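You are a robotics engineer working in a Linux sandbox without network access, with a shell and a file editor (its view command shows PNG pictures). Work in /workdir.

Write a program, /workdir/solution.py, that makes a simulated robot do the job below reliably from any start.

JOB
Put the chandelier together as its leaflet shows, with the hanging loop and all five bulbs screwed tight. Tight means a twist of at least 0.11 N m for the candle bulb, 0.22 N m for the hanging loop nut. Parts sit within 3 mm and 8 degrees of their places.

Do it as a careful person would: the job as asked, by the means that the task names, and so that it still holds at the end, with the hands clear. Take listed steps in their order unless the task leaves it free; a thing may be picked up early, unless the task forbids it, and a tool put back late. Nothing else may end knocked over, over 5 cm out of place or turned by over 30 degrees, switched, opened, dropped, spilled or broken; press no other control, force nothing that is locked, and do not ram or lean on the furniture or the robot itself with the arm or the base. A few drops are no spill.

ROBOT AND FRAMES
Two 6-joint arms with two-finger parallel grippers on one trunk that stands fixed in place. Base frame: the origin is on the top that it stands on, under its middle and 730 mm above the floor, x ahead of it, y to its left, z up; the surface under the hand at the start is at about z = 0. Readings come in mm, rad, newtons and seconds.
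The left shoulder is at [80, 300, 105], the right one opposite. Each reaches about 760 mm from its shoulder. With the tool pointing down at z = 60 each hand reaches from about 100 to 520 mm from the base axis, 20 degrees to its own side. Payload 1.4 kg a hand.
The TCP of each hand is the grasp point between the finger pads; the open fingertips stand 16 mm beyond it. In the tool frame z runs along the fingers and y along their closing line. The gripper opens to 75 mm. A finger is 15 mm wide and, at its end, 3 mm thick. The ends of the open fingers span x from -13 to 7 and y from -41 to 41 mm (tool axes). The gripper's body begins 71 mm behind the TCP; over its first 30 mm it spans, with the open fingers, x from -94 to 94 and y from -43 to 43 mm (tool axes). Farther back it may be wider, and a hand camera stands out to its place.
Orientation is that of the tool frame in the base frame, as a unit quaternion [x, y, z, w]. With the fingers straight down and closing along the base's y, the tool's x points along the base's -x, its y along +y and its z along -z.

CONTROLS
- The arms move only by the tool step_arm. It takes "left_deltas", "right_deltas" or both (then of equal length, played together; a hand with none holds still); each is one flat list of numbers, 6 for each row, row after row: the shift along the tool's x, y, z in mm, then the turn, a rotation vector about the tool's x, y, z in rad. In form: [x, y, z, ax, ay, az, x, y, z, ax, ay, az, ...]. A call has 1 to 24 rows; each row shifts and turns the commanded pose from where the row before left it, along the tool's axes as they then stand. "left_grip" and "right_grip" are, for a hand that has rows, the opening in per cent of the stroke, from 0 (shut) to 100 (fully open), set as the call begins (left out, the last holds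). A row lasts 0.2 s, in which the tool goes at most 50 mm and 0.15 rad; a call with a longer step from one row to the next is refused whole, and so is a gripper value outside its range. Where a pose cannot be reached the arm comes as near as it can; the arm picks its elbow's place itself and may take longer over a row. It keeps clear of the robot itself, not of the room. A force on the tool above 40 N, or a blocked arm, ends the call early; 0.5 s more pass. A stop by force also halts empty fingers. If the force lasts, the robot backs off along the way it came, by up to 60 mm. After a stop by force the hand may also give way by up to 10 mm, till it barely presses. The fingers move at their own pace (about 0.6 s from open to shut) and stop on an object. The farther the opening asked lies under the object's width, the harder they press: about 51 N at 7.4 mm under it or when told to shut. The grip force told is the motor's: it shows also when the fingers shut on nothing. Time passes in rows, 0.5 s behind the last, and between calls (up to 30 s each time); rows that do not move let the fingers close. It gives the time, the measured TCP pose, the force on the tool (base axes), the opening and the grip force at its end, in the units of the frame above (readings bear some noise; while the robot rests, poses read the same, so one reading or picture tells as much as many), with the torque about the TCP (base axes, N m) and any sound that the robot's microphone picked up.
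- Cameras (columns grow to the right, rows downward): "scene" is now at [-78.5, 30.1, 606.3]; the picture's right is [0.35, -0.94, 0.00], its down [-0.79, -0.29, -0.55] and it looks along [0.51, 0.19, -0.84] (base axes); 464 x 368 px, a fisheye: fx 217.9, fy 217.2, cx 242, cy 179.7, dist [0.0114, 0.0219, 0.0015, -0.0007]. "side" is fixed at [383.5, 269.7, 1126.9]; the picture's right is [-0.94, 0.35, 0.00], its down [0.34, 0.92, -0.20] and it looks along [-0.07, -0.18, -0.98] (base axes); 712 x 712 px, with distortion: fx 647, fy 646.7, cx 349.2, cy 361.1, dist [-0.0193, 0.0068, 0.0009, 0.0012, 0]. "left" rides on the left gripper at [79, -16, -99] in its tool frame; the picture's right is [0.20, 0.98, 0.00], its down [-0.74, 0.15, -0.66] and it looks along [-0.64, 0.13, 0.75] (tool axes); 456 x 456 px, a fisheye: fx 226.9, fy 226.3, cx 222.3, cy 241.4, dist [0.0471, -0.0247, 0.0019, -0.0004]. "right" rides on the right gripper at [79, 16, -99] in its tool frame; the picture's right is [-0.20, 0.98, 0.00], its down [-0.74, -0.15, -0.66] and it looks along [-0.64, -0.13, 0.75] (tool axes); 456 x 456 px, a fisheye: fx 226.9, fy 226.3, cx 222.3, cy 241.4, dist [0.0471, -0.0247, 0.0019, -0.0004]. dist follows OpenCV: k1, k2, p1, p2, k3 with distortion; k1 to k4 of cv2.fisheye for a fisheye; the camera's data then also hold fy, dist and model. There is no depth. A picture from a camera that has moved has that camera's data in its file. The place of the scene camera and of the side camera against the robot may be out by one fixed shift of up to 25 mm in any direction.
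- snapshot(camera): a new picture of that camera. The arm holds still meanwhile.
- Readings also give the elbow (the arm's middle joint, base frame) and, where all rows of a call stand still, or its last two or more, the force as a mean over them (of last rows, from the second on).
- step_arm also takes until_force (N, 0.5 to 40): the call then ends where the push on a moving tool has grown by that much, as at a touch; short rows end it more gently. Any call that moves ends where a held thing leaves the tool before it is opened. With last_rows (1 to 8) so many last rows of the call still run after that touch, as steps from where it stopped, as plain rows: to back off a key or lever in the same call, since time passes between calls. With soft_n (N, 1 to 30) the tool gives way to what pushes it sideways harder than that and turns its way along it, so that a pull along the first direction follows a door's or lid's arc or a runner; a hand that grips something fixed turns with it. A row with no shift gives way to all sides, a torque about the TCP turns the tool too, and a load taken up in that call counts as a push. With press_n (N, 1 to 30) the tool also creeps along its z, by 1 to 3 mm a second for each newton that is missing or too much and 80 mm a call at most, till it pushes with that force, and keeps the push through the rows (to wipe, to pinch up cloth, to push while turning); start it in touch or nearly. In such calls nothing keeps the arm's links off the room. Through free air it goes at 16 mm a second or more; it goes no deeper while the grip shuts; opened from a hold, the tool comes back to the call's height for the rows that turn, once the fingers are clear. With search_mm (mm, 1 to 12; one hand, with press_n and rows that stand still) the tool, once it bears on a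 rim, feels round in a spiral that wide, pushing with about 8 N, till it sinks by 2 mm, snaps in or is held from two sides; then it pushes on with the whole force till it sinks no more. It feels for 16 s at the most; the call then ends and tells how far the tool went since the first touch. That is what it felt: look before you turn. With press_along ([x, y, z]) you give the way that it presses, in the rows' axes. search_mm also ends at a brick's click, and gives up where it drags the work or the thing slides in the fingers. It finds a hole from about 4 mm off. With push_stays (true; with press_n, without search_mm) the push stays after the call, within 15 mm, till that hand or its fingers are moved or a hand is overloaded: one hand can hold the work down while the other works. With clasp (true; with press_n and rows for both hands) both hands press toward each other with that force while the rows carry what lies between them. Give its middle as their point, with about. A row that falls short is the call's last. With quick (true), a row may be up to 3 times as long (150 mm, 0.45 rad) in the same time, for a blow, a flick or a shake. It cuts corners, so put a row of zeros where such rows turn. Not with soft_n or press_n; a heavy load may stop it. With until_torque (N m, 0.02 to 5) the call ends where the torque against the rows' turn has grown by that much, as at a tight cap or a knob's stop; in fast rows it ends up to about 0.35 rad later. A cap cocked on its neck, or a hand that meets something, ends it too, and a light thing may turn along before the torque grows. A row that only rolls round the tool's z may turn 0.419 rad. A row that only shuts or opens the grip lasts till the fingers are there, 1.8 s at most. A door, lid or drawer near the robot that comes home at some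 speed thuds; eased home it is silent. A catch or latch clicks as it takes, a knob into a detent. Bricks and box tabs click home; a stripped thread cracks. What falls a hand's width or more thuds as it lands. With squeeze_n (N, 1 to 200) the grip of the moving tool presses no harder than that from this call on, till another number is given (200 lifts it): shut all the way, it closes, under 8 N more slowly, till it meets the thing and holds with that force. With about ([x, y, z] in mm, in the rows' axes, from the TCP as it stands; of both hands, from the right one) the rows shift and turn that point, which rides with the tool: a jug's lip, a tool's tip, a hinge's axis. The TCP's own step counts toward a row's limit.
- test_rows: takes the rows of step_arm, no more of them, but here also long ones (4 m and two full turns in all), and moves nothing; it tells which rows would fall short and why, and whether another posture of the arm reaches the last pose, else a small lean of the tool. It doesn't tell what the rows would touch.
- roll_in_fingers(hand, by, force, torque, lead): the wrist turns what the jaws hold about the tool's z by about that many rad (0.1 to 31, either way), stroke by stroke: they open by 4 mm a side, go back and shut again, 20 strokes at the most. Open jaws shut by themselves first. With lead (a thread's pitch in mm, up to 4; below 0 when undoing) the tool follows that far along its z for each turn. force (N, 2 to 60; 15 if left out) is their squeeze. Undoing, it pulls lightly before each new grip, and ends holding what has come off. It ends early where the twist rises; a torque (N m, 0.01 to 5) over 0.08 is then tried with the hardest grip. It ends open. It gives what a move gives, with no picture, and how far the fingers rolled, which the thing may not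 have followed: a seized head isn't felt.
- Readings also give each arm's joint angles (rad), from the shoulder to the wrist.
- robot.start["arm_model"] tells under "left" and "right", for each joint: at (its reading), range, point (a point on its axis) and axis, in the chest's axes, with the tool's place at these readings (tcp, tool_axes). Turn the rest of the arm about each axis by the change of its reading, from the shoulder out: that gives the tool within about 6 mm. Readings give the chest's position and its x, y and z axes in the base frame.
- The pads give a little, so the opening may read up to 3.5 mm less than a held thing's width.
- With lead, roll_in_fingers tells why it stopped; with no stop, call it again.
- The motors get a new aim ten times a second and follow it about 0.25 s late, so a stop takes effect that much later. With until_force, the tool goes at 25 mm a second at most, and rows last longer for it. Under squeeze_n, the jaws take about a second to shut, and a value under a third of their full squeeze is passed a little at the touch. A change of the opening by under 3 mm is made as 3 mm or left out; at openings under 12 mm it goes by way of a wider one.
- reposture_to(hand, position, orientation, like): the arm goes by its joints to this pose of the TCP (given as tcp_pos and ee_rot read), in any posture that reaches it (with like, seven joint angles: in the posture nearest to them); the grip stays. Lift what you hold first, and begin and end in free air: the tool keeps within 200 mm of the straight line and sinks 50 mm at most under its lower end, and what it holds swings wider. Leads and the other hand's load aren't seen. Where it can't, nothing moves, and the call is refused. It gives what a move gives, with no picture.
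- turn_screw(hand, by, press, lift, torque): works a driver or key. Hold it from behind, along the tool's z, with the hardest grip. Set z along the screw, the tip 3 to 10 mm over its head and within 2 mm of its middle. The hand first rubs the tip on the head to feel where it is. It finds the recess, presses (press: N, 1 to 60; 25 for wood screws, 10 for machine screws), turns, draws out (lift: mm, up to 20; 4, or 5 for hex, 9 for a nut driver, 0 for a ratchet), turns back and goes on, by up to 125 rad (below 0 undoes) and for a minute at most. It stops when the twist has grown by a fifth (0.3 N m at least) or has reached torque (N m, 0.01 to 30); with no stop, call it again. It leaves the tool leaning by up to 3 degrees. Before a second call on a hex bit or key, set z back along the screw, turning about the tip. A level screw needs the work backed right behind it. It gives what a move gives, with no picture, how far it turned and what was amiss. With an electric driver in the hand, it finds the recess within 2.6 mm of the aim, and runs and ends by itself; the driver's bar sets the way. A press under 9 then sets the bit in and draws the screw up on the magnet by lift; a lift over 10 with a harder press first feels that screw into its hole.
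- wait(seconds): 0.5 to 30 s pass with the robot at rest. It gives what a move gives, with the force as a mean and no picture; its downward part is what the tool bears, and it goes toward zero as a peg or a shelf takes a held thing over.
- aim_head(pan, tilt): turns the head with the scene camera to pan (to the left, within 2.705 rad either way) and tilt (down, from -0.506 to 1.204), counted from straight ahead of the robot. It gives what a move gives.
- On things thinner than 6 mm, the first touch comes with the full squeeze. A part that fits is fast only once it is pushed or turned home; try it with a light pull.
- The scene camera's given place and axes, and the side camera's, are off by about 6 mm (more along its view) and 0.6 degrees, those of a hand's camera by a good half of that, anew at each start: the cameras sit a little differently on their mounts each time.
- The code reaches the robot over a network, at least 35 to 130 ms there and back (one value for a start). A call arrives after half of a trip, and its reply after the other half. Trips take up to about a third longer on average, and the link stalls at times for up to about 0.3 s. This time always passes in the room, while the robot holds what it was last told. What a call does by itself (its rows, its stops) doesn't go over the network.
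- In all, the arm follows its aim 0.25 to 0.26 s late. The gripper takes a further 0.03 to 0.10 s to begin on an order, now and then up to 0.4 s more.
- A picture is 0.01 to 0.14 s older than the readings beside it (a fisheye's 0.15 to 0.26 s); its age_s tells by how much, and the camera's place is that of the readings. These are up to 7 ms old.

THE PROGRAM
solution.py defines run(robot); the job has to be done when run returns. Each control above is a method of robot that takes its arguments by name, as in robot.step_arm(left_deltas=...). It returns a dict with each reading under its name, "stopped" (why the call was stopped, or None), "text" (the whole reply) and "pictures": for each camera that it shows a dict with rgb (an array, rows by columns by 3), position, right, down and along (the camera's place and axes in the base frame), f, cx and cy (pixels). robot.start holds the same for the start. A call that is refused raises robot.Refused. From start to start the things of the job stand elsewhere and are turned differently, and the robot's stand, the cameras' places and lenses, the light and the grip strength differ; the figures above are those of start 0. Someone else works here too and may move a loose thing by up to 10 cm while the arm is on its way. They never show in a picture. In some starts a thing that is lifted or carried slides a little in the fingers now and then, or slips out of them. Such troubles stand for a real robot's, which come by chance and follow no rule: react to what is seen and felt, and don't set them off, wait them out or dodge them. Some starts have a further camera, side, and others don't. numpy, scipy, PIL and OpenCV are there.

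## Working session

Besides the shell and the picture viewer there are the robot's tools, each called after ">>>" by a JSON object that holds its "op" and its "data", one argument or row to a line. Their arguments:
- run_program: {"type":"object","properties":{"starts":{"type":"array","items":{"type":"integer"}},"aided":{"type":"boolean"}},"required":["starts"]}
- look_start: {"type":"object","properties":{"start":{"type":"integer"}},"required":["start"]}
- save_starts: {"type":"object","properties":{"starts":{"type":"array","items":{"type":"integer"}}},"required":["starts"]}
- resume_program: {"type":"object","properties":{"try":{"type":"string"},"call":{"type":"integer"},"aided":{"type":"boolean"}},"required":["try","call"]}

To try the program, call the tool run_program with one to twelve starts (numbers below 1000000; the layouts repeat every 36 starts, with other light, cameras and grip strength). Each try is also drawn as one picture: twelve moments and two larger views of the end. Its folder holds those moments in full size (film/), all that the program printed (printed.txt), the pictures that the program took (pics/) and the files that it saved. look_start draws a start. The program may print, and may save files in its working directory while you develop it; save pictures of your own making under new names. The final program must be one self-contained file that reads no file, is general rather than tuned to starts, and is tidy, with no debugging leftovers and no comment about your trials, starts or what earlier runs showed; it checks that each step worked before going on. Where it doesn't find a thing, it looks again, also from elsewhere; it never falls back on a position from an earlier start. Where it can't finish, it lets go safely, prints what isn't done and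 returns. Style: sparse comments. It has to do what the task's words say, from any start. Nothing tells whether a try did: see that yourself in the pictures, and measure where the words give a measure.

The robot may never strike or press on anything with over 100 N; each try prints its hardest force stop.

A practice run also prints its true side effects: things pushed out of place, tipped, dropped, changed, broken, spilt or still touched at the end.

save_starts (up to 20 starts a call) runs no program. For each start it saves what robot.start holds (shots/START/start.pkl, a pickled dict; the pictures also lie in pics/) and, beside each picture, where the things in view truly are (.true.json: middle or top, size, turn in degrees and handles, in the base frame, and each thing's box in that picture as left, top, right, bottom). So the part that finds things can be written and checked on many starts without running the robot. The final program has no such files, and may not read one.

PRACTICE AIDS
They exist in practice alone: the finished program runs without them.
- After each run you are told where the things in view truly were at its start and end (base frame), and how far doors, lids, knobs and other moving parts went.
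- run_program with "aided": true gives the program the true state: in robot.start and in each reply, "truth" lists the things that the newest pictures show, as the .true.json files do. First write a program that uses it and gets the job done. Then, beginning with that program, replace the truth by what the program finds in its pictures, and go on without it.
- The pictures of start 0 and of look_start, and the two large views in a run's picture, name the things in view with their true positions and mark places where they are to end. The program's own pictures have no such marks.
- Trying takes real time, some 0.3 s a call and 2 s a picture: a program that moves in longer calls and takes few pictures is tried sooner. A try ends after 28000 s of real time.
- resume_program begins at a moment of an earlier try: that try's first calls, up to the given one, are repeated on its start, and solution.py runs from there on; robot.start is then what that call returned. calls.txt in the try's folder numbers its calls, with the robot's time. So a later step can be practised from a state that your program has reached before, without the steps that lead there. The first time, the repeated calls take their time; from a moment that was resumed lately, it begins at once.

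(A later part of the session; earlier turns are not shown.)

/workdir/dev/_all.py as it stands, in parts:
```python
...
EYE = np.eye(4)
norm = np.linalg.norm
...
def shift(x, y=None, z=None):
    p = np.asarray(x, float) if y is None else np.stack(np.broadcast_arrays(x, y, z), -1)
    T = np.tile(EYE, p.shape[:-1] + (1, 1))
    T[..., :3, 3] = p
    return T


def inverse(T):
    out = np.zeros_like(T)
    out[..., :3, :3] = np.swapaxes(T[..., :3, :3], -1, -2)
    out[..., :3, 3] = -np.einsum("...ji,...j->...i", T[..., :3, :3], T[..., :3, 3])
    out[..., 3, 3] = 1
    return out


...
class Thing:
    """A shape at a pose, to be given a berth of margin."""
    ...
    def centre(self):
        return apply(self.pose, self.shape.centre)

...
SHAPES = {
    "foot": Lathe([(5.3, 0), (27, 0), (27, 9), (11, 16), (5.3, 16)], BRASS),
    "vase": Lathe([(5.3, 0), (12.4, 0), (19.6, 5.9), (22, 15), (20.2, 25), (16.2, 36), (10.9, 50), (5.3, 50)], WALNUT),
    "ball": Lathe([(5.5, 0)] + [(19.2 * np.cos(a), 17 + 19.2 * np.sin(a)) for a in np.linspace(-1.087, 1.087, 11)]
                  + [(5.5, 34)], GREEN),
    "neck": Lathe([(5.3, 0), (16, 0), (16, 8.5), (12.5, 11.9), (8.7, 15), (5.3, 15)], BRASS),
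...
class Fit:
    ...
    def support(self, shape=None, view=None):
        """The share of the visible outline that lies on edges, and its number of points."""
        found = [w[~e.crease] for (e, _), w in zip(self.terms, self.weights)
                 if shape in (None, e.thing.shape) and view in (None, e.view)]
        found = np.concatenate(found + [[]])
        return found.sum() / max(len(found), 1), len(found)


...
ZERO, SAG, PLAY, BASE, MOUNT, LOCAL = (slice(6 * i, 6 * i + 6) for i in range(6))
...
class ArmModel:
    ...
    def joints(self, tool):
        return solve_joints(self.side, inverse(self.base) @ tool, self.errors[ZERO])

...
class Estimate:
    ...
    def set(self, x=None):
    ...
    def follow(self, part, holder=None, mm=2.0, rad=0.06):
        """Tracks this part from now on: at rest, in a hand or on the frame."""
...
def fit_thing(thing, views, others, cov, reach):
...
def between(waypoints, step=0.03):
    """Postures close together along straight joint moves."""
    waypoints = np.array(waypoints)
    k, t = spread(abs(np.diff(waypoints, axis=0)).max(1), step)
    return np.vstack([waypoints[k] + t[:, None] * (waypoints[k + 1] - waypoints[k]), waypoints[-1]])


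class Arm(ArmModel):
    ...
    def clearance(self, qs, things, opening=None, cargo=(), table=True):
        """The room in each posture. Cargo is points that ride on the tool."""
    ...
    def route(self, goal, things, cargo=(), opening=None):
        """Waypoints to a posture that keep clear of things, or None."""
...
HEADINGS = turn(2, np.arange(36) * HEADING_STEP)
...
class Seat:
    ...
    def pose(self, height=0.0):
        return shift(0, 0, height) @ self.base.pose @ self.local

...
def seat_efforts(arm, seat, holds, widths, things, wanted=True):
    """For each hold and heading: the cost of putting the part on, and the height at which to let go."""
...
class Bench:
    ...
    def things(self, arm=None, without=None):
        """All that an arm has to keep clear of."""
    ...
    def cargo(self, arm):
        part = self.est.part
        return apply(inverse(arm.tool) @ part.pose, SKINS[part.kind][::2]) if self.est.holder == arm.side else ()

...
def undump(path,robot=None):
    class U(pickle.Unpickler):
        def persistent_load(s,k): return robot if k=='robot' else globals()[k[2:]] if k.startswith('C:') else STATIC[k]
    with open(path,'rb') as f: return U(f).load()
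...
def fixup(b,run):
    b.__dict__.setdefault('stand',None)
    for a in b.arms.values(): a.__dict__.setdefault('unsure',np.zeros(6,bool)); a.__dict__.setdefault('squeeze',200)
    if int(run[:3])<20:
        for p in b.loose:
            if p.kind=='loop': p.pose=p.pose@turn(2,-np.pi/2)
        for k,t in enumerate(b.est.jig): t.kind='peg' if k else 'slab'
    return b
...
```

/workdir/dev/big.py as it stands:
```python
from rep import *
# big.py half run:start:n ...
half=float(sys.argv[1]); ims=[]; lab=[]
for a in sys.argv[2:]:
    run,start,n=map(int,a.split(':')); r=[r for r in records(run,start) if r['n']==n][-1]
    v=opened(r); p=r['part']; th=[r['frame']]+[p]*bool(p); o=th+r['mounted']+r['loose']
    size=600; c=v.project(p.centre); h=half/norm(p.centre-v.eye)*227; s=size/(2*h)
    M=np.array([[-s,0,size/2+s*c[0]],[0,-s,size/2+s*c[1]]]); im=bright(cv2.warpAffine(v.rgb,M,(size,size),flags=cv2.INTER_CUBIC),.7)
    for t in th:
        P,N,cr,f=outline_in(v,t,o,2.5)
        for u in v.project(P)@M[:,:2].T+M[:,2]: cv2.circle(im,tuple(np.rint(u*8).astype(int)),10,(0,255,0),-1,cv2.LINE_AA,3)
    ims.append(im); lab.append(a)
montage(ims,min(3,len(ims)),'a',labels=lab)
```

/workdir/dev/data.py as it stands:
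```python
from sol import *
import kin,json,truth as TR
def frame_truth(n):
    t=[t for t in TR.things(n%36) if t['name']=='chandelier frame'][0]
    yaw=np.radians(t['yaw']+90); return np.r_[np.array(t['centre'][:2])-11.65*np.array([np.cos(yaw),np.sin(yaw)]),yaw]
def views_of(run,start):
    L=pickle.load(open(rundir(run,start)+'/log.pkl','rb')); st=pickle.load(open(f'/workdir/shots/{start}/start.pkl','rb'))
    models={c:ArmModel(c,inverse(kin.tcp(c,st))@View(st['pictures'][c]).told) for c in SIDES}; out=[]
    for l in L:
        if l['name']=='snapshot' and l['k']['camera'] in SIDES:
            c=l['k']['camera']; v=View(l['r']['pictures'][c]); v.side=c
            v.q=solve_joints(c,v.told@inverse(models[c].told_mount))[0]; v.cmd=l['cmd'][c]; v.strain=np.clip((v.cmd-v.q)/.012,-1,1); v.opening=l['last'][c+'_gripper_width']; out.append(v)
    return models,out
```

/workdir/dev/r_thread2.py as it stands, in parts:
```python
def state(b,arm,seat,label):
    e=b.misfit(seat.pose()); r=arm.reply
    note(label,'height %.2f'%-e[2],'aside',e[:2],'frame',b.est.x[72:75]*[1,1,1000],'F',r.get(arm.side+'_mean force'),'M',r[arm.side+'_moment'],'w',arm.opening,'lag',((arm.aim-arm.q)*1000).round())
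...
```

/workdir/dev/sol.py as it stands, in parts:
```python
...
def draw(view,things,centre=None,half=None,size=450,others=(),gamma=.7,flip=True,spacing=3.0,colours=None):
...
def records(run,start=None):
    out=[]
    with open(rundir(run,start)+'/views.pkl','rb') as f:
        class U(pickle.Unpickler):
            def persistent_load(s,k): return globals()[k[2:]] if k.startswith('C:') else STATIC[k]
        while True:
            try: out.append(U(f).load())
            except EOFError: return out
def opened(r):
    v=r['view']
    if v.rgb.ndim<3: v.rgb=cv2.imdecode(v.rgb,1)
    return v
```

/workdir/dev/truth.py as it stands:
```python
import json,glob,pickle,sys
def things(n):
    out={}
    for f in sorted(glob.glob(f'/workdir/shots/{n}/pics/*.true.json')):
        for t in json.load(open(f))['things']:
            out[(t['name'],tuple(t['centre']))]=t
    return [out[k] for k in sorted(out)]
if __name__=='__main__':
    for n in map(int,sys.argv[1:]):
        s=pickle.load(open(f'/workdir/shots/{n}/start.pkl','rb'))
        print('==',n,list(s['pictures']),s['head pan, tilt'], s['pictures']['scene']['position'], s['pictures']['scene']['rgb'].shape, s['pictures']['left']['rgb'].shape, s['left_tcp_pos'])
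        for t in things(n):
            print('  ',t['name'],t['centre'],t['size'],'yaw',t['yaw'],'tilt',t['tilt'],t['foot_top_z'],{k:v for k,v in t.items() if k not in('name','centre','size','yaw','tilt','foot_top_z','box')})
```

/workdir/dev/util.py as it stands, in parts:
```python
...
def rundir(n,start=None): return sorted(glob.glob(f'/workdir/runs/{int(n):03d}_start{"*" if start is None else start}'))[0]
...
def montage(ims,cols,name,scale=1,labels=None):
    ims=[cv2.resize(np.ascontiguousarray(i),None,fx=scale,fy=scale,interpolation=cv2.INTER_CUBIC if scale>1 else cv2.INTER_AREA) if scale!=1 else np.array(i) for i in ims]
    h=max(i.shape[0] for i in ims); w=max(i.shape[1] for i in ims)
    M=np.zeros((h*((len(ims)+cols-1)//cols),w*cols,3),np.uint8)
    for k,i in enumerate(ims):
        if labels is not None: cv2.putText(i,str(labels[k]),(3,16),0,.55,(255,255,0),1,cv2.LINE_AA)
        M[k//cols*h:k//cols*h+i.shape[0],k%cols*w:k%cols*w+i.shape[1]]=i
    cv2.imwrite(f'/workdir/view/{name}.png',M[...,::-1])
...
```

```bash
cd /workdir && for s in 16 19 18; do echo == $s; grep -B7 -A6 TROUBLE runs/021_start$s/log.txt | cut -c1-220; done; cat runs/021_start15/log.txt | cut -c1-200 | tail -12
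```

```text
== 16
[242 379s] take 14 [ 0.31 -0.54 -0.16 -0.02  0.01  0.01]
[244 382s] take 0 [-0.17 -0.08 -0.09 -0.    0.   -0.01]
[246 383s] grasp error [-0.45 -0.5  -0.92 -0.01 -0.   -0.  ]
[247 385s] width 25.50 25.80
[249 387s] in hand [ 0.04 -0.12  0.82 -0.   -0.01  0.03]
[249 387s] put on 0.11 release 12.00
[250 390s] STOPPED step_arm stopped in row 6 (right hand): the held thing left the tool; the commanded pose is now the measured one
[250 390s] TROUBLE the arm was stopped
[257 403s] find on 0.01 [ 2.29  0.15  8.01 -0.04 -0.    1.61]
[307 493s] inspect loop 0.44 [-0.05 -0.09  0.69 -2.38  1.84 -0.87] 106.50
[307 493s] PICK loop right 1.87 direct 0 [ 254.82 -208.54   23.  ] 67.50
[309 501s] take 14 [-0.29  0.2   0.55 -0.01  0.   -0.  ]
[311 503s] take 0 [-0.01 -0.06  0.03  0.01 -0.01  0.  ]
[313 504s] grasp error [ 1.16  0.73  2.02 -0.01 -0.   -0.01]
== 19
[144 234s] inspect ball 0.54 [ 1.36  0.05  0.04  0.01 -0.05  0.  ] 3.89
[144 234s] PICK ball right 0.30 direct 0 [ 383.37 -317.18   29.99] 45.00
[146 239s] take 14 [-0.79 -0.46 -0.19 -0.02  0.03 -0.  ]
[148 241s] take 0 [ 0.09  0.09 -0.06  0.   -0.01  0.  ]
[150 243s] grasp error [-0.72 -0.13  0.45 -0.   -0.01  0.  ]
[151 245s] width 34.70 38.40
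[152 248s] STOPPED step_arm stopped in row 8 (right hand): the held thing left the tool; the commanded pose is now the measured one
[152 248s] TROUBLE the arm was stopped
[159 260s] find on 0.01 [ 4.43  1.18 27.14  0.11 -0.08  0.  ]
[209 350s] inspect ball 0.50 [32.9   0.47 -1.45  0.04  3.11 -0.01] 87.42
[209 350s] PICK ball right 0.01 direct 0 [ 418.38 -318.37   30.94] 90.00
[211 357s] take 14 [-0.72 -1.11  2.25  0.    0.01  0.02]
[213 358s] take 0 [ 0.14  0.1  -0.35 -0.    0.01 -0.  ]
[215 360s] grasp error [-1.2   0.96  0.41 -0.   -0.    0.01]
== 18
[136 204s] lower 24.00 [ 0.24 -0.62 -2.02 -0.82 -8.45  0.  ] [True, True] [384.76  93.86   1.27]
[140 207s] seated [ 0.07 -0.67  0.29 -0.    0.    0.  ] [True, True]
[140 207s] checkpoint SEAT 2 ball cpu 39
[145 216s] inspect ball 0.55 [ 0.82  0.07  0.56  0.   -0.04 -0.74] 2.98
[145 216s] PICK ball left 0.30 direct 0 [ 268.81 -218.9    30.03] 30.00
[148 227s] take 14 [-0.37 -0.02 -1.03  0.02  0.05 -0.  ]
[150 229s] retry part (0.25 89) (0.37 94)
[150 229s] TROUBLE the ball isn't where it was
[157 245s] find on 0.00 [-1.35 -0.59 56.51  0.02  0.11  0.  ]
[207 332s] inspect ball 0.54 [ 0.27 -0.19  0.65 -0.08  0.02  2.31] 2.66
[207 332s] PICK ball left 0.30 direct 0 [ 268.42 -218.89   30.35] 37.50
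[210 343s] take 14 [ 0.16 -0.1  -1.36  0.03  0.04 -0.  ]
[212 345s] take 0 [-0.12  0.04  0.17 -0.    0.   -0.  ]
[214 347s] grasp error [-0.57  0.9   0.5   0.   -0.   -0.  ]
[54 98s] found {}
[54 98s] checkpoint SEAT 0 foot cpu 20
[58 120s] inspect foot 0.46 [ 3.69 -0.35 12.33  0.1  -2.95 -0.17] 157.66
[58 120s] TROUBLE no way to grip it and put it on
[63 141s] find on 0.01 [ -0.29   0.78 126.03  -0.    -0.    -0.  ]
[112 236s] inspect foot 0.41 [-0.16  0.   -0.21  0.    0.   -0.  ] 157.63
[112 236s] TROUBLE no way to grip it and put it on
[112 236s] FAILED 0 foot
[113 246s] checkpoint END cpu 43
```

```bash
cd /workdir && grep -h " width .* 38.40" runs/02[01]_start*/log.txt | tr '\n' ';'; python3 dev/big.py 50 21:19:148 21:19:150 21:20:152 21:20:155 21:18:148 21:18:150
```

```text
[162 242s] width 37.00 38.40;[151 242s] width 36.00 38.40;[174 256s] width 34.70 38.40;[215 349s] width 36.90 38.40;[151 245s] width 34.70 38.40;[218 364s] width 36.00 38.40;[153 246s] width 34.80 38.40;[149 235s] width 37.60 38.40;
```

View /workdir/view/a.png

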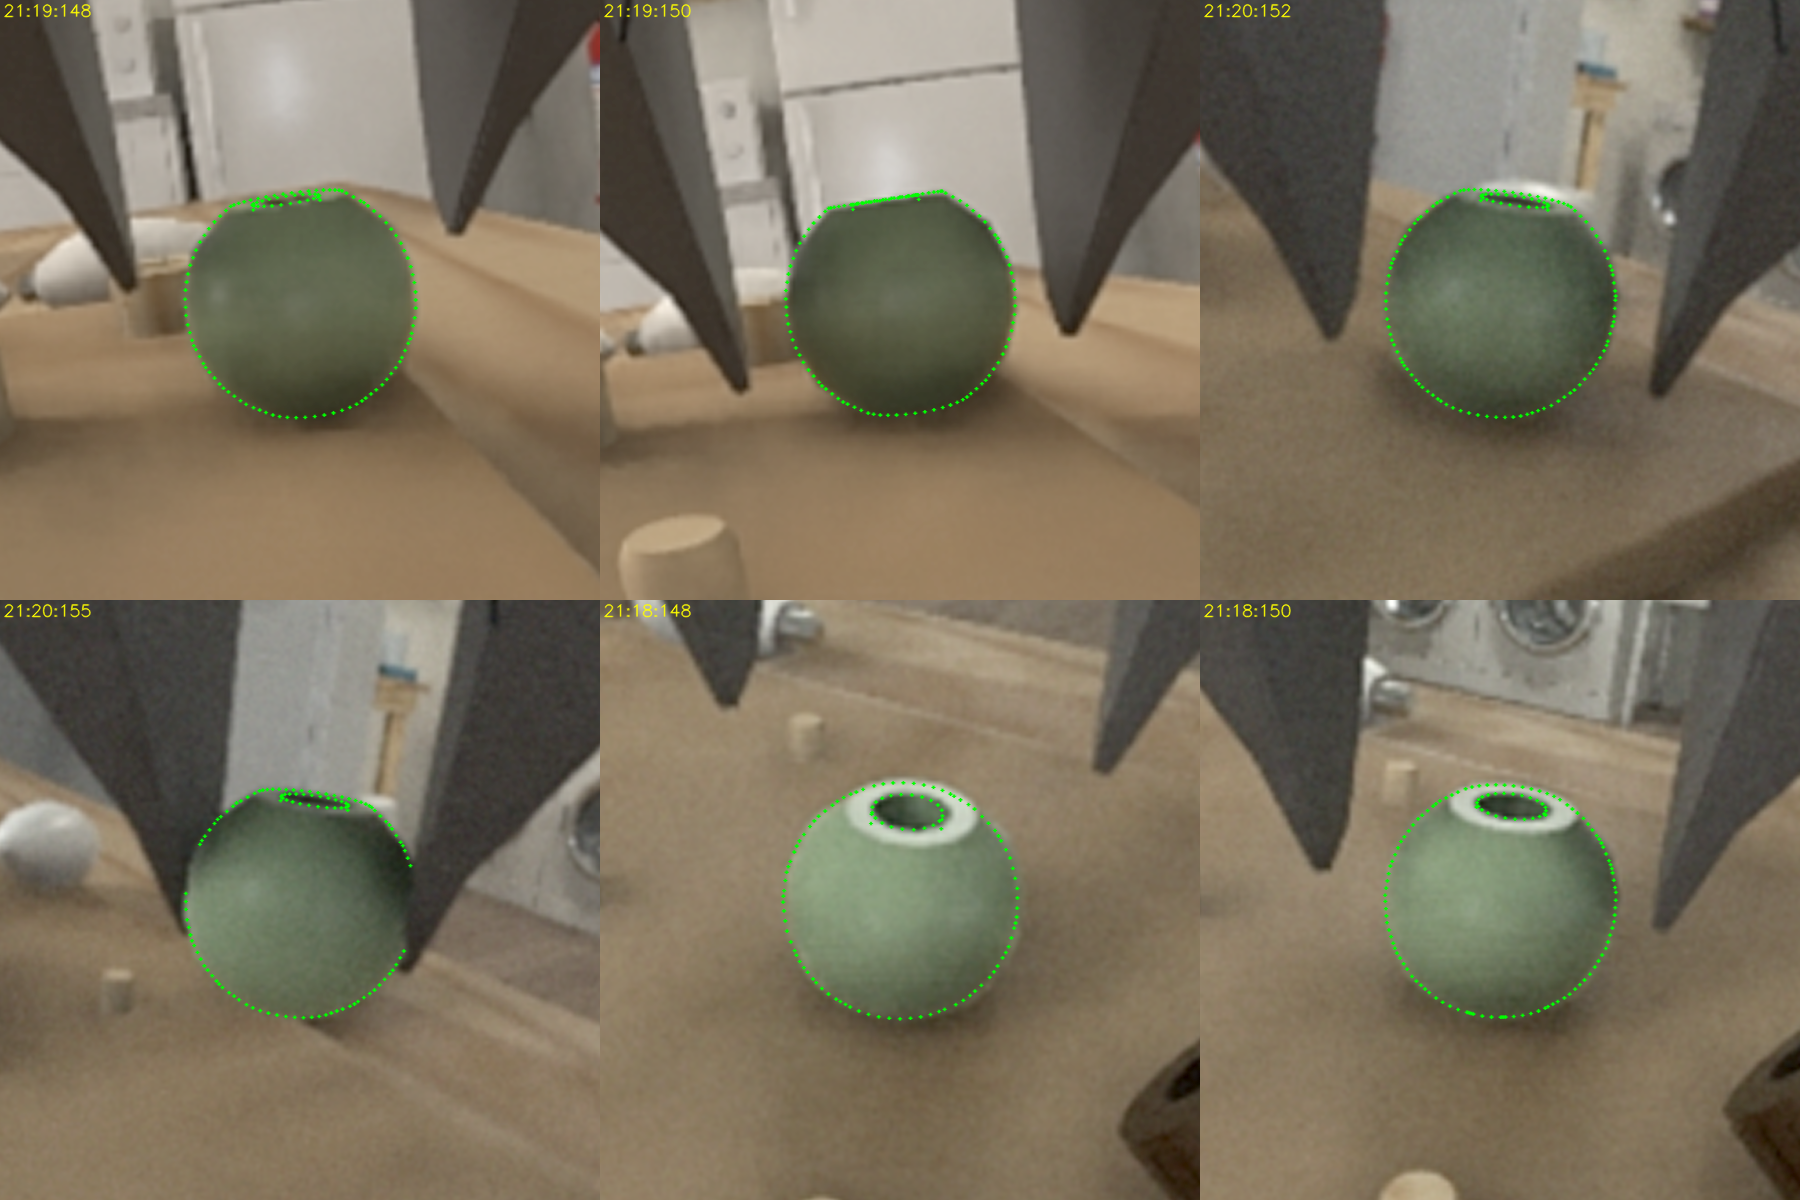

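```bash
cd /workdir && cat src/f_search.py; cat dev/t50.py
```

```text
# ---------------------------------------------------------------- finding things

CELL = 3.0
CORNER = np.array([-30.0, -720.0])
CELLS = (288, 480)
LEVELS = np.arange(6.0, 67, BOARD_TOP)


def plan_points(z, stride=1):
    i, j = (np.mgrid[:CELLS[0]:stride, :CELLS[1]:stride] + (stride - 1) / 2) * CELL
    return np.stack([i + CORNER[0], j + CORNER[1], np.full(i.shape, z)], -1)


class Plan:
    """Level slices through the scene, on which the views vote with the colours they see."""

    def __init__(self, views, levels, others=()):
        self.views, self.levels, self.maps, self.cache = views, levels, [], {}
        middle = plan_points(np.mean(levels), 6)
        self.weights = []
        for view in views:
            near = norm(middle - view.eye, axis=-1)
            seen = near < 750
            seen[seen] = view.sees(middle[seen], others)
            weight = cv2.erode(seen * (view.eye[2] / near * 300 / near) ** 2, np.ones((2, 2)))
            self.weights.append(cv2.resize(weight.astype(np.float32), CELLS[::-1]))
            self.maps.append([view.project(plan_points(z, 4)).astype(np.float32) for z in levels])

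    def slices(self, finishes):
        key = tuple(finishes)
        if key not in self.cache:
            total = np.zeros((len(self.levels), *CELLS), np.float32)
            for view, weight, maps in zip(self.views, self.weights, self.maps):
                chance = view.chance(finishes)
                for layer, pixels in zip(total, maps):
                    layer += weight * cv2.remap(chance, cv2.resize(pixels, CELLS[::-1]), None, cv2.INTER_LINEAR)
            self.cache[key] = total / (sum(self.weights) + 0.05)
        return self.cache[key]

    def vote(self, shape, finishes, attitude, yaws, band=(5, 13)):
        """How well the shape, so posed and turned by the best of yaws, fits at each cell; and that yaw."""
        n = int((shape.radius + norm(apply(attitude, shape.centre)[:2]) + band[1]) / CELL)
        grid = np.mgrid[-n:n + 1, -n:n + 1, :1].transpose(3, 1, 2, 0) * CELL
        d = shape.distance(apply(inverse(attitude), grid + self.levels[:, None, None, None] * UP))
        inside, around = d < 1.5, (d > band[0]) & (d < band[1])
        kernels = (inside / max(inside.sum(), 1) - around / around.sum()).astype(np.float32)
        best, which = np.full(CELLS, -1, np.float32), np.zeros(CELLS, np.float32)
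        for yaw in yaws:
            spin = cv2.getRotationMatrix2D((n, n), np.degrees(yaw), 1)
            score = sum(cv2.filter2D(layer, -1, cv2.warpAffine(k, spin, k.shape), borderType=cv2.BORDER_CONSTANT)
                        for layer, k in zip(self.slices(finishes), kernels) if k.any())
            which[score > best] = yaw
            best = np.maximum(best, score)
        return best, which

    def best_place(self, shape, finishes, z, yaws, allowed=True, band=(5, 13)):
        score, yaw = self.vote(shape, finishes, shift(0, 0, z), yaws, band)
        cell = np.unravel_index((score * allowed).argmax(), CELLS)
        return np.r_[CORNER + np.multiply(cell, CELL), yaw[cell]]


def attitudes(kind, tumbled):
    """The ways a part can rest on a level top, each with the headings worth trying."""
    headings = np.arange(16) * np.pi / 8
    tilts = {"vase": [0, 1.87], "ball": [0, 1.571], "sleeve": [0, 1.571], "bulb": [1.6], "loop": [0, 1.84]}.get(kind, [0])
    if tumbled and kind in ("foot", "vase", "neck", "cup"):
        tilts = tilts + [np.pi]
    out = []
    for tilt in tilts:
        T = turn(1, tilt)
        low = apply(T, SKINS[kind])[:, 2].min()
        count = 16 if np.sin(tilt) > 0.5 and kind not in ("ball", "sleeve") else 1
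        count = 8 if (kind, tilt) in (("loop", 0), ("sleeve", 1.571)) else count
        out.append((shift(-apply(T, SHAPES[kind].centre) * [1, 1, 0] - UP * low) @ T, headings[:count]))
    return out


def all_attitudes(part):
    """The part's pose with its axis in all directions."""
    rise = np.linspace(1, 0 if part.kind == "ball" else -1, 40)
    axes = np.stack([np.sqrt(1 - rise ** 2) * f(2.4 * np.arange(40)) for f in (np.cos, np.sin)] + [rise], 1)
    return [along(part.centre, axis) @ turn(2, np.pi / 2) @ shift(-part.shape.centre) for axis in axes]


def on_board(board, points, margin=0.0):
    return (abs(apply(inverse(board.pose), points)[..., :2]) < BOARD_SIZE + margin).all(-1)


def peaks(score, least, count):
    top = (score >= cv2.dilate(score, np.ones((9, 9)))) & (score > least)
    cells = np.argwhere(top)[np.argsort(-score[top])]
    return [tuple(c) for c in cells[:count]]


def candidates(plan, board, kind, allowed, count, tumbled):
    """Likely poses of parts of one kind: for each spot, one pose per attitude, the best first."""
    high = on_board(board, plan_points(0))
    scores, yaws, poses = [], [], []
    for T, headings in attitudes(kind, tumbled):
        low, up = (plan.vote(SHAPES[kind], FINISHES[kind], shift(0, 0, z) @ T, headings) for z in (0, BOARD_TOP))
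        scores.append(np.where(high, up[0], low[0]))
        yaws.append(np.where(high, up[1], low[1]))
        poses.append(T)
    out = []
    for i, j in peaks(np.max(scores, 0) * allowed, 0.1, count):
        found = []
        for score, yaw, T in zip(scores, yaws, poses):
            i0, j0 = max(i - 4, 0), max(j - 4, 0)
            window = score[i0:i + 5, j0:j + 5]
            cell = tuple(np.add(np.unravel_index(window.argmax(), window.shape), (i0, j0)))
            place = shift(*(CORNER + np.multiply(cell, CELL)), BOARD_TOP * high[cell])
            found.append((float(score[cell]), place @ turn(2, yaw[cell]) @ T))
        out.append(sorted(found, key=lambda f: -f[0]))
    return out


def freedom(kind, pose, mm, rad):
    """Covariance of a part's pose; a turn about its own axis matters only for the loop."""
    across = np.eye(3) - (0 if kind == "loop" else 0.97) * np.outer(pose[:3, 2], pose[:3, 2])
    cov = np.diag(np.r_[np.ones(3) * mm, np.ones(3) * rad]) ** 2
    cov[3:, 3:] = across @ cov[3:, 3:] @ across
    return cov


def moved(thing, pose, x):
    """The pose after a shift and a turn about the thing's centre."""
    middle = shift(thing.shape.centre)
    return nudged(pose @ middle, x) @ inverse(middle)


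def fit_thing(thing, views, others, cov, reach):
    start = thing.pose

    def terms_at(x, reach, spacing):
        thing.pose = moved(thing, start, x)
        edges = [Edges(view, thing, reach, others, spacing) for view in views]
        return [(e, e.rates(thing.centre)) for e in edges]

    fit = Fit(terms_at, cov, reach, 0.5)
    thing.pose = moved(thing, start, fit.x)
    return fit


def coloured(thing, views, others=()):
    """The share of a part that shows its own colour."""
    points, shares = apply(thing.pose, SKINS[thing.kind][::2]), []
    for view in views:
        pixels = view.project(points[view.sees(points, [o for o in others if o is not thing])]).round().astype(int)
        shares += list(view.chances[FINISHES[thing.kind][0], pixels[:, 1], pixels[:, 0]] / 255)
    return np.mean(shares) if shares else 0.0


def nearest_views(views, point, others, count):
    probes = point + np.r_[np.eye(3), -np.eye(3)] * 12
    share = np.array([v.sees(probes, others).mean() / norm(v.eye - point) for v in views])
    return [views[i] for i in np.argsort(-share)[:count] if share[i] > 0]


def find_parts(views, board, wanted, known, tumbled=False):
    """Finds up to the wanted number of each kind, beside the known things."""
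    known = [t for t in known if t is not board]
    plan = Plan(views, LEVELS, known)
    allowed = cv2.blur(plan.slices([PLY, PINE])[0], (25, 25)) > 0.25
    parts, doubtful, guesses = [], [], []
    for kind, count in wanted.items():
        spots = candidates(plan, board, kind, allowed, count + (7 if FINISHES[kind] == [BRASS] else 2), tumbled)
        guesses += [(spot[0][0], kind, [T for vote, T in spot if vote > 0.6 * spot[0][0]]) for spot in spots]
    if "cup" in wanted:
        guesses += [(2, "cup", [board.pose @ shift(x, y, 8)]) for x, y in PEGS[3][1]]

    def is_free(part):
        return sum(t.kind == part.kind for t in parts) < wanted[part.kind] and all(
            norm(t.centre - part.centre) > 20 and t.distance(part.centre) > 4 for t in known + parts)

    for vote, kind, poses in sorted(guesses, key=lambda g: -g[0]):
        part, others = Thing(SHAPES[kind], poses[0], kind), known + parts
        if not is_free(part):
            continue
        near = nearest_views(views, part.centre, others, 4)
        if vote == 2:
            parts += [part] if coloured(part, near, others) > 0.4 else []
            continue
        score, part = best_fit(kind, poses, near, others)
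        if score > 0.45 and is_free(part):
            parts.append(part)
        elif score > 0.22:
            doubtful.append((score + vote / 2, part))
    for _, part in sorted(doubtful, key=lambda d: -d[0]):
        if is_free(part):
            parts.append(part)
    return parts


def find_leaflet(views, others):
    front = box((0, -210, 0), (24, 210, 12), PAPER)
    plan = Plan(views, np.array([8.0]), others)
    x, y, yaw = plan.best_place(front, [GLASS, CREAM], 0, np.linspace(-0.6, 0.6, 25), plan_points(0)[..., 0] > 450)
    leaflet = Thing(LEAFLET, shift(x, y, 0) @ turn(2, yaw), "leaflet")
    cov = np.diag([12, 20, 0.1, 1e-3, 1e-3, 0.04]) ** 2
    fit_thing(leaflet, nearest_views(views, leaflet.centre, others, 3), others, cov, 12)
    return leaflet


def best_fit(kind, poses, views, others):
    results, middle = [], shift(SHAPES[kind].centre)
    if kind in ("bulb", "vase"):
        poses = poses + [nudged(T @ middle, np.r_[0, 0, 0, 0, 0, np.pi]) @ inverse(middle) for T in poses if T[2, 2] < 0.5]
    for pose in poses:
        part = Thing(SHAPES[kind], pose, kind)
        for mm, rad, reach in ((4, 0.3 if FINISHES[kind] == [BRASS] else 0.2, 7), (1.5, 0.12, 2.5)):
            fit = fit_thing(part, views, others, freedom(kind, part.pose, mm, rad), reach)
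        results.append((fit.support()[0] * np.sqrt(coloured(part, views, others)), part))
    return max(results, key=lambda r: r[0])
from rep import *
import copy
# support of parts at the recorded pose under the present edge model, and of the same part displaced
for run,start in ((20,3),(20,7),(20,8)):
    S={}
    for r in records(run,start):
        p=r['part']
        if not p: continue
        v=opened(r); o=[r['frame']]+r['mounted']+r['loose']; o=[t for t in o if t is not p]; out=[]
        for d in (0,45):
            t=Thing(SHAPES[p.kind],shift(d*unit(np.cross(UP,p.centre-v.eye))+[0,0,d*0])@p.pose,p.kind)
            f=fit_thing(t,[v],o,freedom(p.kind,t.pose,*((.7,.02) if d==0 else (4,.2))),2.5 if d==0 else 9); out.append(f.support())
        S.setdefault(p.kind,[]).append((r['sup']['part'][0],out[0][0],out[1][0] if out[1][1]>25 else np.nan))
    for k,x in S.items(): print(start,k,len(x),'old',np.percentile(np.array(x)[:,0],[0,10,50]),'new',np.percentile(np.array(x)[:,1],[0,10,50]),'false',np.nanpercentile(np.array(x)[:,2],[50,90,100]))
```

```bash
cd /workdir/dev && cat > t51.py <<'EOF'
from rep import *
b=fixup(undump(rundir(21,15)+'/ck_113.pkl'),'021')
p=[t for t in b.loose if t.kind=='foot'][0]; print(p.pose, b.est.x[72:78])
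R=[r for r in records(21,15)]
ims=[]
import os
print([f for f in sorted(os.listdir(rundir(21,15)+'/pics'))][:80])
for t in b.loose:
    if norm(t.centre-p.centre)<120: print(t.kind,t.centre)
print(TR.things(15)[:0],[t for t in TR.things(15) if 'foot' in t['name']])
EOF
python3 t51.py | cut -c1-600
```

```text
[[  -0.92   -0.08   -0.38  539.04]
 [  -0.09    1.      0.02 -179.78]
 [   0.38    0.05   -0.92   18.73]
 [   0.      0.      0.      1.  ]] [391.94 111.81   1.22 372.32 112.62  -0.04]
['000_left.json', '000_left.png', '000_right.json', '000_right.png', '000_scene.json', '000_scene.png', '000_side.json', '000_side.png', '005_left.json', '005_left.png', '008_left.json', '008_left.png', '010_left.json', '010_left.png', '013_left.json', '013_left.png', '017_right.json', '017_right.png', '019_right.json', '019_right.png', '022_right.json', '022_right.png', '024_right.json', '024_right.png', '028_left.json', '028_left.png', '031_left.json', '031_left.png', '033_left.json', '033_left.png', '036_left.json', '036_left.png', '038_left.json', '038_left.png', '041_left.json', '041_left
bulb [ 453.99 -159.66   29.16]
foot [ 536.   -179.65   11.33]
[] [{'name': 'brass column foot', 'centre': [537.0, -177.0, 18.0], 'size': [54.0, 54.0, 16.0], 'yaw': 120.0, 'tilt': 23, 'foot_top_z': [-4.0, 39.0], 'box': [434, 164, 469, 191]}]
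```

```bash
cd /workdir/dev && cat > t51.py <<'EOF'
from rep import *
b=fixup(undump(rundir(21,15)+'/ck_113.pkl'),'021')
p=[t for t in b.loose if t.kind=='foot'][0]
R=[r for r in records(21,15) if r['n'] in (56,57,58,110,111,112)]
print([r['n'] for r in R])
q=Thing(p.shape,shift(537,-177,18)@EYE,'foot')
ims=[draw(opened(r),[p],p.centre,70,500,[r['frame']],spacing=3) for r in R]
montage(ims,4,'a')
print([t for t in TR.things(15) if norm(np.array(t['centre'])-p.centre)<130])
EOF
python3 t51.py | cut -c1-900; cat sol.py | head -60
```

```text
[56, 58, 110, 112]
[{'name': 'brass column foot', 'centre': [537.0, -177.0, 18.0], 'size': [54.0, 54.0, 16.0], 'yaw': 120.0, 'tilt': 23, 'foot_top_z': [-4.0, 39.0], 'box': [434, 164, 469, 191]}, {'name': 'candle bulb', 'centre': [452.0, -157.0, 29.0], 'size': [35.0, 35.0, 89.0], 'yaw': -43.0, 'tilt': 83, 'foot_top_z': [-1.0, 59.0], 'box': [442, 207, 498, 233]}]
import glob,pickle,sys,time
sys.path.insert(0,'/workdir/dev')
_src=''.join(open(f).read() for f in sorted(glob.glob('/workdir/src/*.py')))+'\n'+open('/workdir/dev/hooks.py').read()
open('/workdir/dev/_all.py','w').write(_src)
exec(compile(_src,'/workdir/dev/_all.py','exec'))
from util import montage,bright,rundir,log
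np.set_printoptions(precision=2,suppress=True,linewidth=170)
def draw(view,things,centre=None,half=None,size=450,others=(),gamma=.7,flip=True,spacing=3.0,colours=None):
    if centre is None: c=np.array([228.,228]); half=228
    else:
        c=view.project(np.asarray(centre,float)); half=half/norm(centre-view.eye)*227
    s=size/(2*half); sg=-1 if flip else 1
    M=np.array([[sg*s,0,size/2-sg*s*c[0]],[0,sg*s,size/2-sg*s*c[1]]])
    im=bright(cv2.warpAffine(view.rgb,M,(size,size),flags=cv2.INTER_CUBIC),gamma)
    for k,t in enumerate(things):
        p,n,cr,f=outline_in(view,t,others,spacing)
        for u,x in zip(view.project(p)@M[:,:2].T+M[:,2],cr):
            cv2.circle(im,tuple(np.rint(u*8).astype(int)),8 if size>1.5*2*half else 4,(colours[k] if colours else (0,255,255) if x else (255,0,0)),-1,cv2.LINE_AA,3)
    return im
def records(run,start=None):
    out=[]
    with open(rundir(run,start)+'/views.pkl','rb') as f:
        class U(pickle.Unpickler):
            def persistent_load(s,k): return globals()[k[2:]] if k.startswith('C:') else STATIC[k]
        while True:
            try: out.append(U(f).load())
            except EOFError: return out
def opened(r):
    v=r['view']
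    if v.rgb.ndim<3: v.rgb=cv2.imdecode(v.rgb,1)
    return v
```

View /workdir/view/a.png

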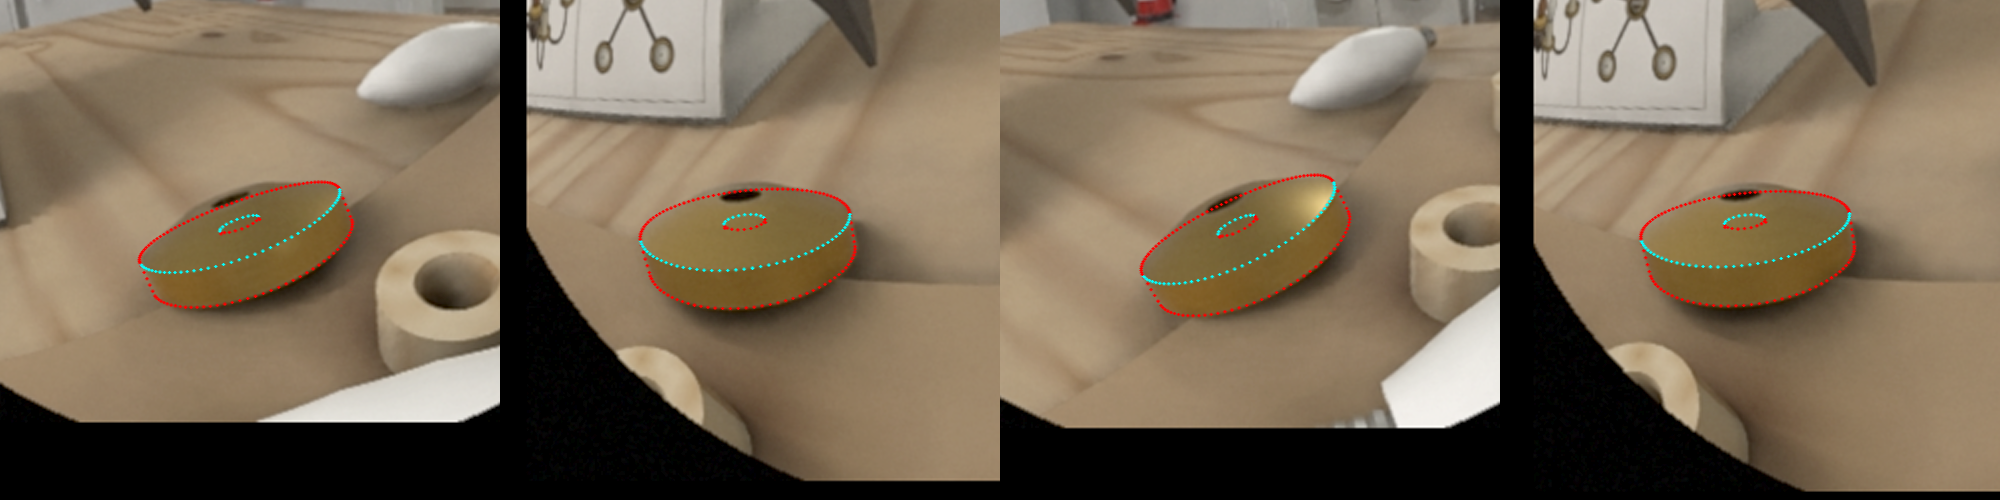

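```bash
cd /workdir/dev && cat > t52.py <<'EOF'
from rep import *
b=fixup(undump(rundir(21,20)+'/ck_137.pkl'),'021')
r=[r for r in records(21,20) if r['n']==155][-1]
b.est.set(r['x']); arm=b.arms['left']; arm.q,arm.strain,arm.opening=r['view'].state
ra=b.arms['right']; ra.q=np.array([-0.26,-0.50,0.11,-0.33,-0.01,0])-ra.errors[ZERO]
ball=[p for p in b.loose if p.kind=='ball'][0]; b.loose.remove(ball); ball.pose=r['part'].pose; b.est.follow(ball,'left')
seat=b.order[2]; hold=inverse(ball.pose)@arm.tool
cost,release=(x[0] for x in seat_efforts(arm,seat,hold[None],arm.opening+2,b.things())); k=cost.argmin()
tool=seat.pose(seat.depth+20)@HEADINGS[k]@hold; goal,room=arm.joints(tool); print(arm.posture,goal,room,arm.tool[:3,3],tool[:3,3])
th=b.things(arm); c=b.cargo(arm)
print(arm.clearance([arm.posture,goal],th,None,c))
for t in th:
    g=arm.clearance([arm.posture,goal],[t],None,c,False)
    if g.min()<25: print(t.kind,t.centre,g)
print(arm.clearance(between([arm.posture,goal],0.1),th,None,c))
for i in range(3):
    t=time.time(); print(arm.route(goal,th,c),time.time()-t)
EOF
python3 t52.py | cut -c1-900
```

```text
[-1.29  1.01 -0.96 -0.67  0.22  0.35] [-0.56  0.13 -0.33 -0.45  0.03  0.07] 0.35620088195617855 [ 247.7  -265.8    77.52] [387.61  92.6  261.34]
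[-6.51 18.67]
frame [395.02 101.8   69.97] [30.   18.67]
None [ 166.89 -311.03  345.76] [21.04 30.  ]
None [ 279.63 -319.65  326.52] [-6.51 30.  ]
None [ 240.54 -348.69  376.94] [-5.94 30.  ]
[-8.32 27.38 30.   30.   30.   30.   30.   30.   16.54 18.67]
[array([-1.35,  0.68, -0.28, -1.18,  0.78, -0.21]), array([-0.56,  0.13, -0.33, -0.45,  0.03,  0.07])] 2.0533840656280518
None 3.17991042137146
[array([-1.38,  0.65, -0.38, -1.  ,  0.24,  0.75]), array([-0.56,  0.13, -0.33, -0.45,  0.03,  0.07])] 1.7741916179656982
```

```bash
cd /workdir && grep -A14 "^152 step_arm" runs/021_start19/texts.txt | cut -c1-200; grep -A14 "^250 step_arm" runs/021_start16/texts.txt | cut -c1-200; grep -l "left the tool" runs/*/log.txt | while read f; do grep -H "left the tool" $f | cut -c1-120; done; ls runs/021_start19; cat runs/021_start19/printed.txt | head -20
```

```text
152 step_arm {} clock: 248.1
left_tcp_pos: [276.3, 358.2, 277.1]
left_ee_rot: [-0.109, 0.927, 0.04, 0.355]
left_ft_force: [1.8, -0.6, -0.6]
left_moment: [0.01, 0.01, 0.0]
left_gripper_width: 64.9
left_grasp_force: 0.1
left_joint angles: [-0.281, -0.503, 0.0, 1.681, 1.232, 1.538, -0.035]
left_elbow: [-43.1, 269.9, 335.9]
right_tcp_pos: [390.7, -313.2, 87.8]
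right_ee_rot: [0.012, 0.904, 0.026, 0.427]
right_ft_force: [0.9, 0.1, -0.3]
right_moment: [-0.01, -0.01, -0.02]
right_gripper_width: 10.9
right_grasp_force: 0.1
250 step_arm {} clock: 390.0
left_tcp_pos: [286.2, 359.1, 285.6]
left_ee_rot: [-0.13, 0.918, 0.044, 0.371]
left_ft_force: [0.9, -0.3, 0.4]
left_moment: [0.0, -0.01, 0.0]
left_gripper_width: 43.2
left_grasp_force: 0.2
left_joint angles: [-0.26, -0.487, 0.0, 1.658, 1.204, 1.571, 0.021]
left_elbow: [-40.0, 272.9, 337.9]
right_tcp_pos: [277.4, -179.1, 118.8]
right_ee_rot: [0.843, -0.452, 0.257, -0.138]
right_ft_force: [-0.8, -0.1, -0.1]
right_moment: [-0.01, 0.01, -0.01]
right_gripper_width: 0.0
right_grasp_force: 36.8
runs/021_start16/log.txt:[250 390s] STOPPED step_arm stopped in row 6 (right hand): the held thing left the tool; the co
runs/021_start17/log.txt:[315 442s] STOPPED step_arm stopped in row 9 (right hand): the held thing left the tool; the co
runs/021_start17/log.txt:[327 462s] STOPPED step_arm stopped in row 5 (right hand): the held thing left the tool; the co
runs/021_start18/log.txt:[395 593s] STOPPED step_arm stopped in row 7 (right hand): the held thing left the tool; the co
runs/021_start19/log.txt:[152 248s] STOPPED step_arm stopped in row 8 (right hand): the held thing left the tool; the co
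runs/021_start21/log.txt:[398 537s] STOPPED step_arm stopped in row 6 (left hand): the held thing left the tool; the com
runs/021_start21/log.txt:[422 573s] STOPPED step_arm stopped in row 1 (left hand): the held thing left the tool; the com
calls.txt
ck_139.pkl
ck_247.pkl
ck_281.pkl
ck_503.pkl
ck_54.pkl
ck_94.pkl
film
film.png
log.txt
moves.txt
pics
printed.txt
solution.py
texts.txt
views.pkl
ball: the arm was stopped
```

```bash
cd /workdir/dev && cat > t53.py <<'EOF'
from rep import *
for start in (21,18):
    out=[];ims=[]
    for r in records(21,start):
        p=r['part']
        if not p or p.kind!='loop' or p.centre[2]<200 or r['view'].state[2]>40: continue
        v=opened(r); o=[r['frame']]+r['mounted']+r['loose']; o=[t for t in o if t is not p]; line='%d:%.2f'%(r['n'],r['sup']['part'][0])
        for rad in (.02,.15,.3):
            t=Thing(SHAPES['loop'],p.pose,'loop'); cov=np.diag([.4,.4,.6,.012,.012,rad])**2
            f=fit_thing(t,[v],o,cov,2.5 if rad<.1 else 9 if rad<.2 else 16); line+=' %.2f(%.0f)'%(f.support()[0],np.degrees(f.x[5]))
        out.append(line)
        if r['sup']['part'][0]<.27 and len(ims)<12: ims.append(draw(v,[t],t.centre,45,330,o,colours=[(0,255,0)]))
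    print(start,' | '.join(out[::2]))
    if start==21: montage(ims,6,'a')
EOF
python3 t53.py
```

```text
21 301:0.30 0.43(0) 0.44(1) 0.43(1) | 307:0.33 0.29(-0) 0.42(1) 0.42(1) | 313:0.35 0.44(0) 0.43(1) 0.43(2) | 319:0.40 0.46(0) 0.48(4) 0.48(5) | 325:0.27 0.31(-0) 0.42(1) 0.43(1) | 331:0.33 0.41(0) 0.44(1) 0.44(1) | 337:0.31 0.47(0) 0.50(0) 0.50(0) | 343:0.32 0.50(0) 0.49(0) 0.49(0) | 349:0.31 0.49(0) 0.48(0) 0.48(0) | 355:0.32 0.53(0) 0.52(0) 0.52(0) | 361:0.36 0.45(0) 0.48(1) 0.48(1) | 367:0.13 0.11(-0) 0.12(-2) 0.12(-2) | 383:0.26 0.30(0) 0.36(0) 0.37(-0) | 399:0.10 0.11(-0) 0.56(-11) 0.15(-3) | 414:0.25 0.25(-0) 0.32(-3) 0.32(-3) | 432:0.16 0.14(0) 0.60(-6) 0.60(-6) | 459:0.16 0.20(0) 0.21(0) 0.61(-34) | 473:0.17 0.18(0) 0.23(11) 0.22(3) | 488:0.22 0.25(-0) 0.23(-2) 0.23(-6) | 492:0.21 0.23(0) 0.23(2) 0.22(3) | 496:0.20 0.20(0) 0.27(3) 0.26(5) | 504:0.32 0.32(-0) 0.56(-20) 0.60(-26) | 508:0.30 0.33(0) 0.49(21) 0.63(27) | 512:0.29 0.23(0) 0.24(2) 0.40(44) | 533:0.19 0.22(-0) 0.21(-1) 0.20(-3)
18 333:0.35 0.50(-0) 0.51(-3) 0.50(-3) | 339:0.39 0.57(-0) 0.58(-3) 0.58(-4) | 345:0.42 0.58(-0) 0.60(-3) 0.60(-3) | 357:0.29 0.49(-0) 0.56(-0) 0.57(-0) | 375:0.45 0.50(-0) 0.50(-0) 0.50(-0) | 396:0.35 0.52(-1) 0.60(-6) 0.60(-7) | 406:0.48 0.59(-1) 0.59(-2) 0.59(-2) | 425:0.47 0.54(-1) 0.55(-1) 0.55(-1) | 434:0.35 0.59(0) 0.59(0) 0.59(0) | 438:0.44 0.65(-0) 0.65(-0) 0.65(-0) | 449:0.46 0.68(0) 0.68(1) 0.68(1) | 453:0.40 0.63(0) 0.63(0) 0.63(0) | 457:0.43 0.74(0) 0.74(0) 0.74(0) | 472:0.44 0.62(-1) 0.63(-1) 0.63(-1) | 476:0.43 0.63(-1) 0.63(-1) 0.63(-1) | 480:0.51 0.59(-0) 0.59(-0) 0.59(-0) | 490:0.24 0.23(-0) 0.23(-6) 0.57(-33) | 494:0.23 0.29(-0) 0.36(-17) 0.66(-28) | 511:0.21 0.22(0) 0.22(0) 0.59(-32) | 515:0.48 0.58(-0) 0.58(-1) 0.58(-1) | 519:0.55 0.69(-0) 0.70(-0) 0.70(-0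) | 523:0.50 0.71(0) 0.70(0) 0.70(0) | 542:0.39 0.42(1) 0.64(11) 0.64(12)
```

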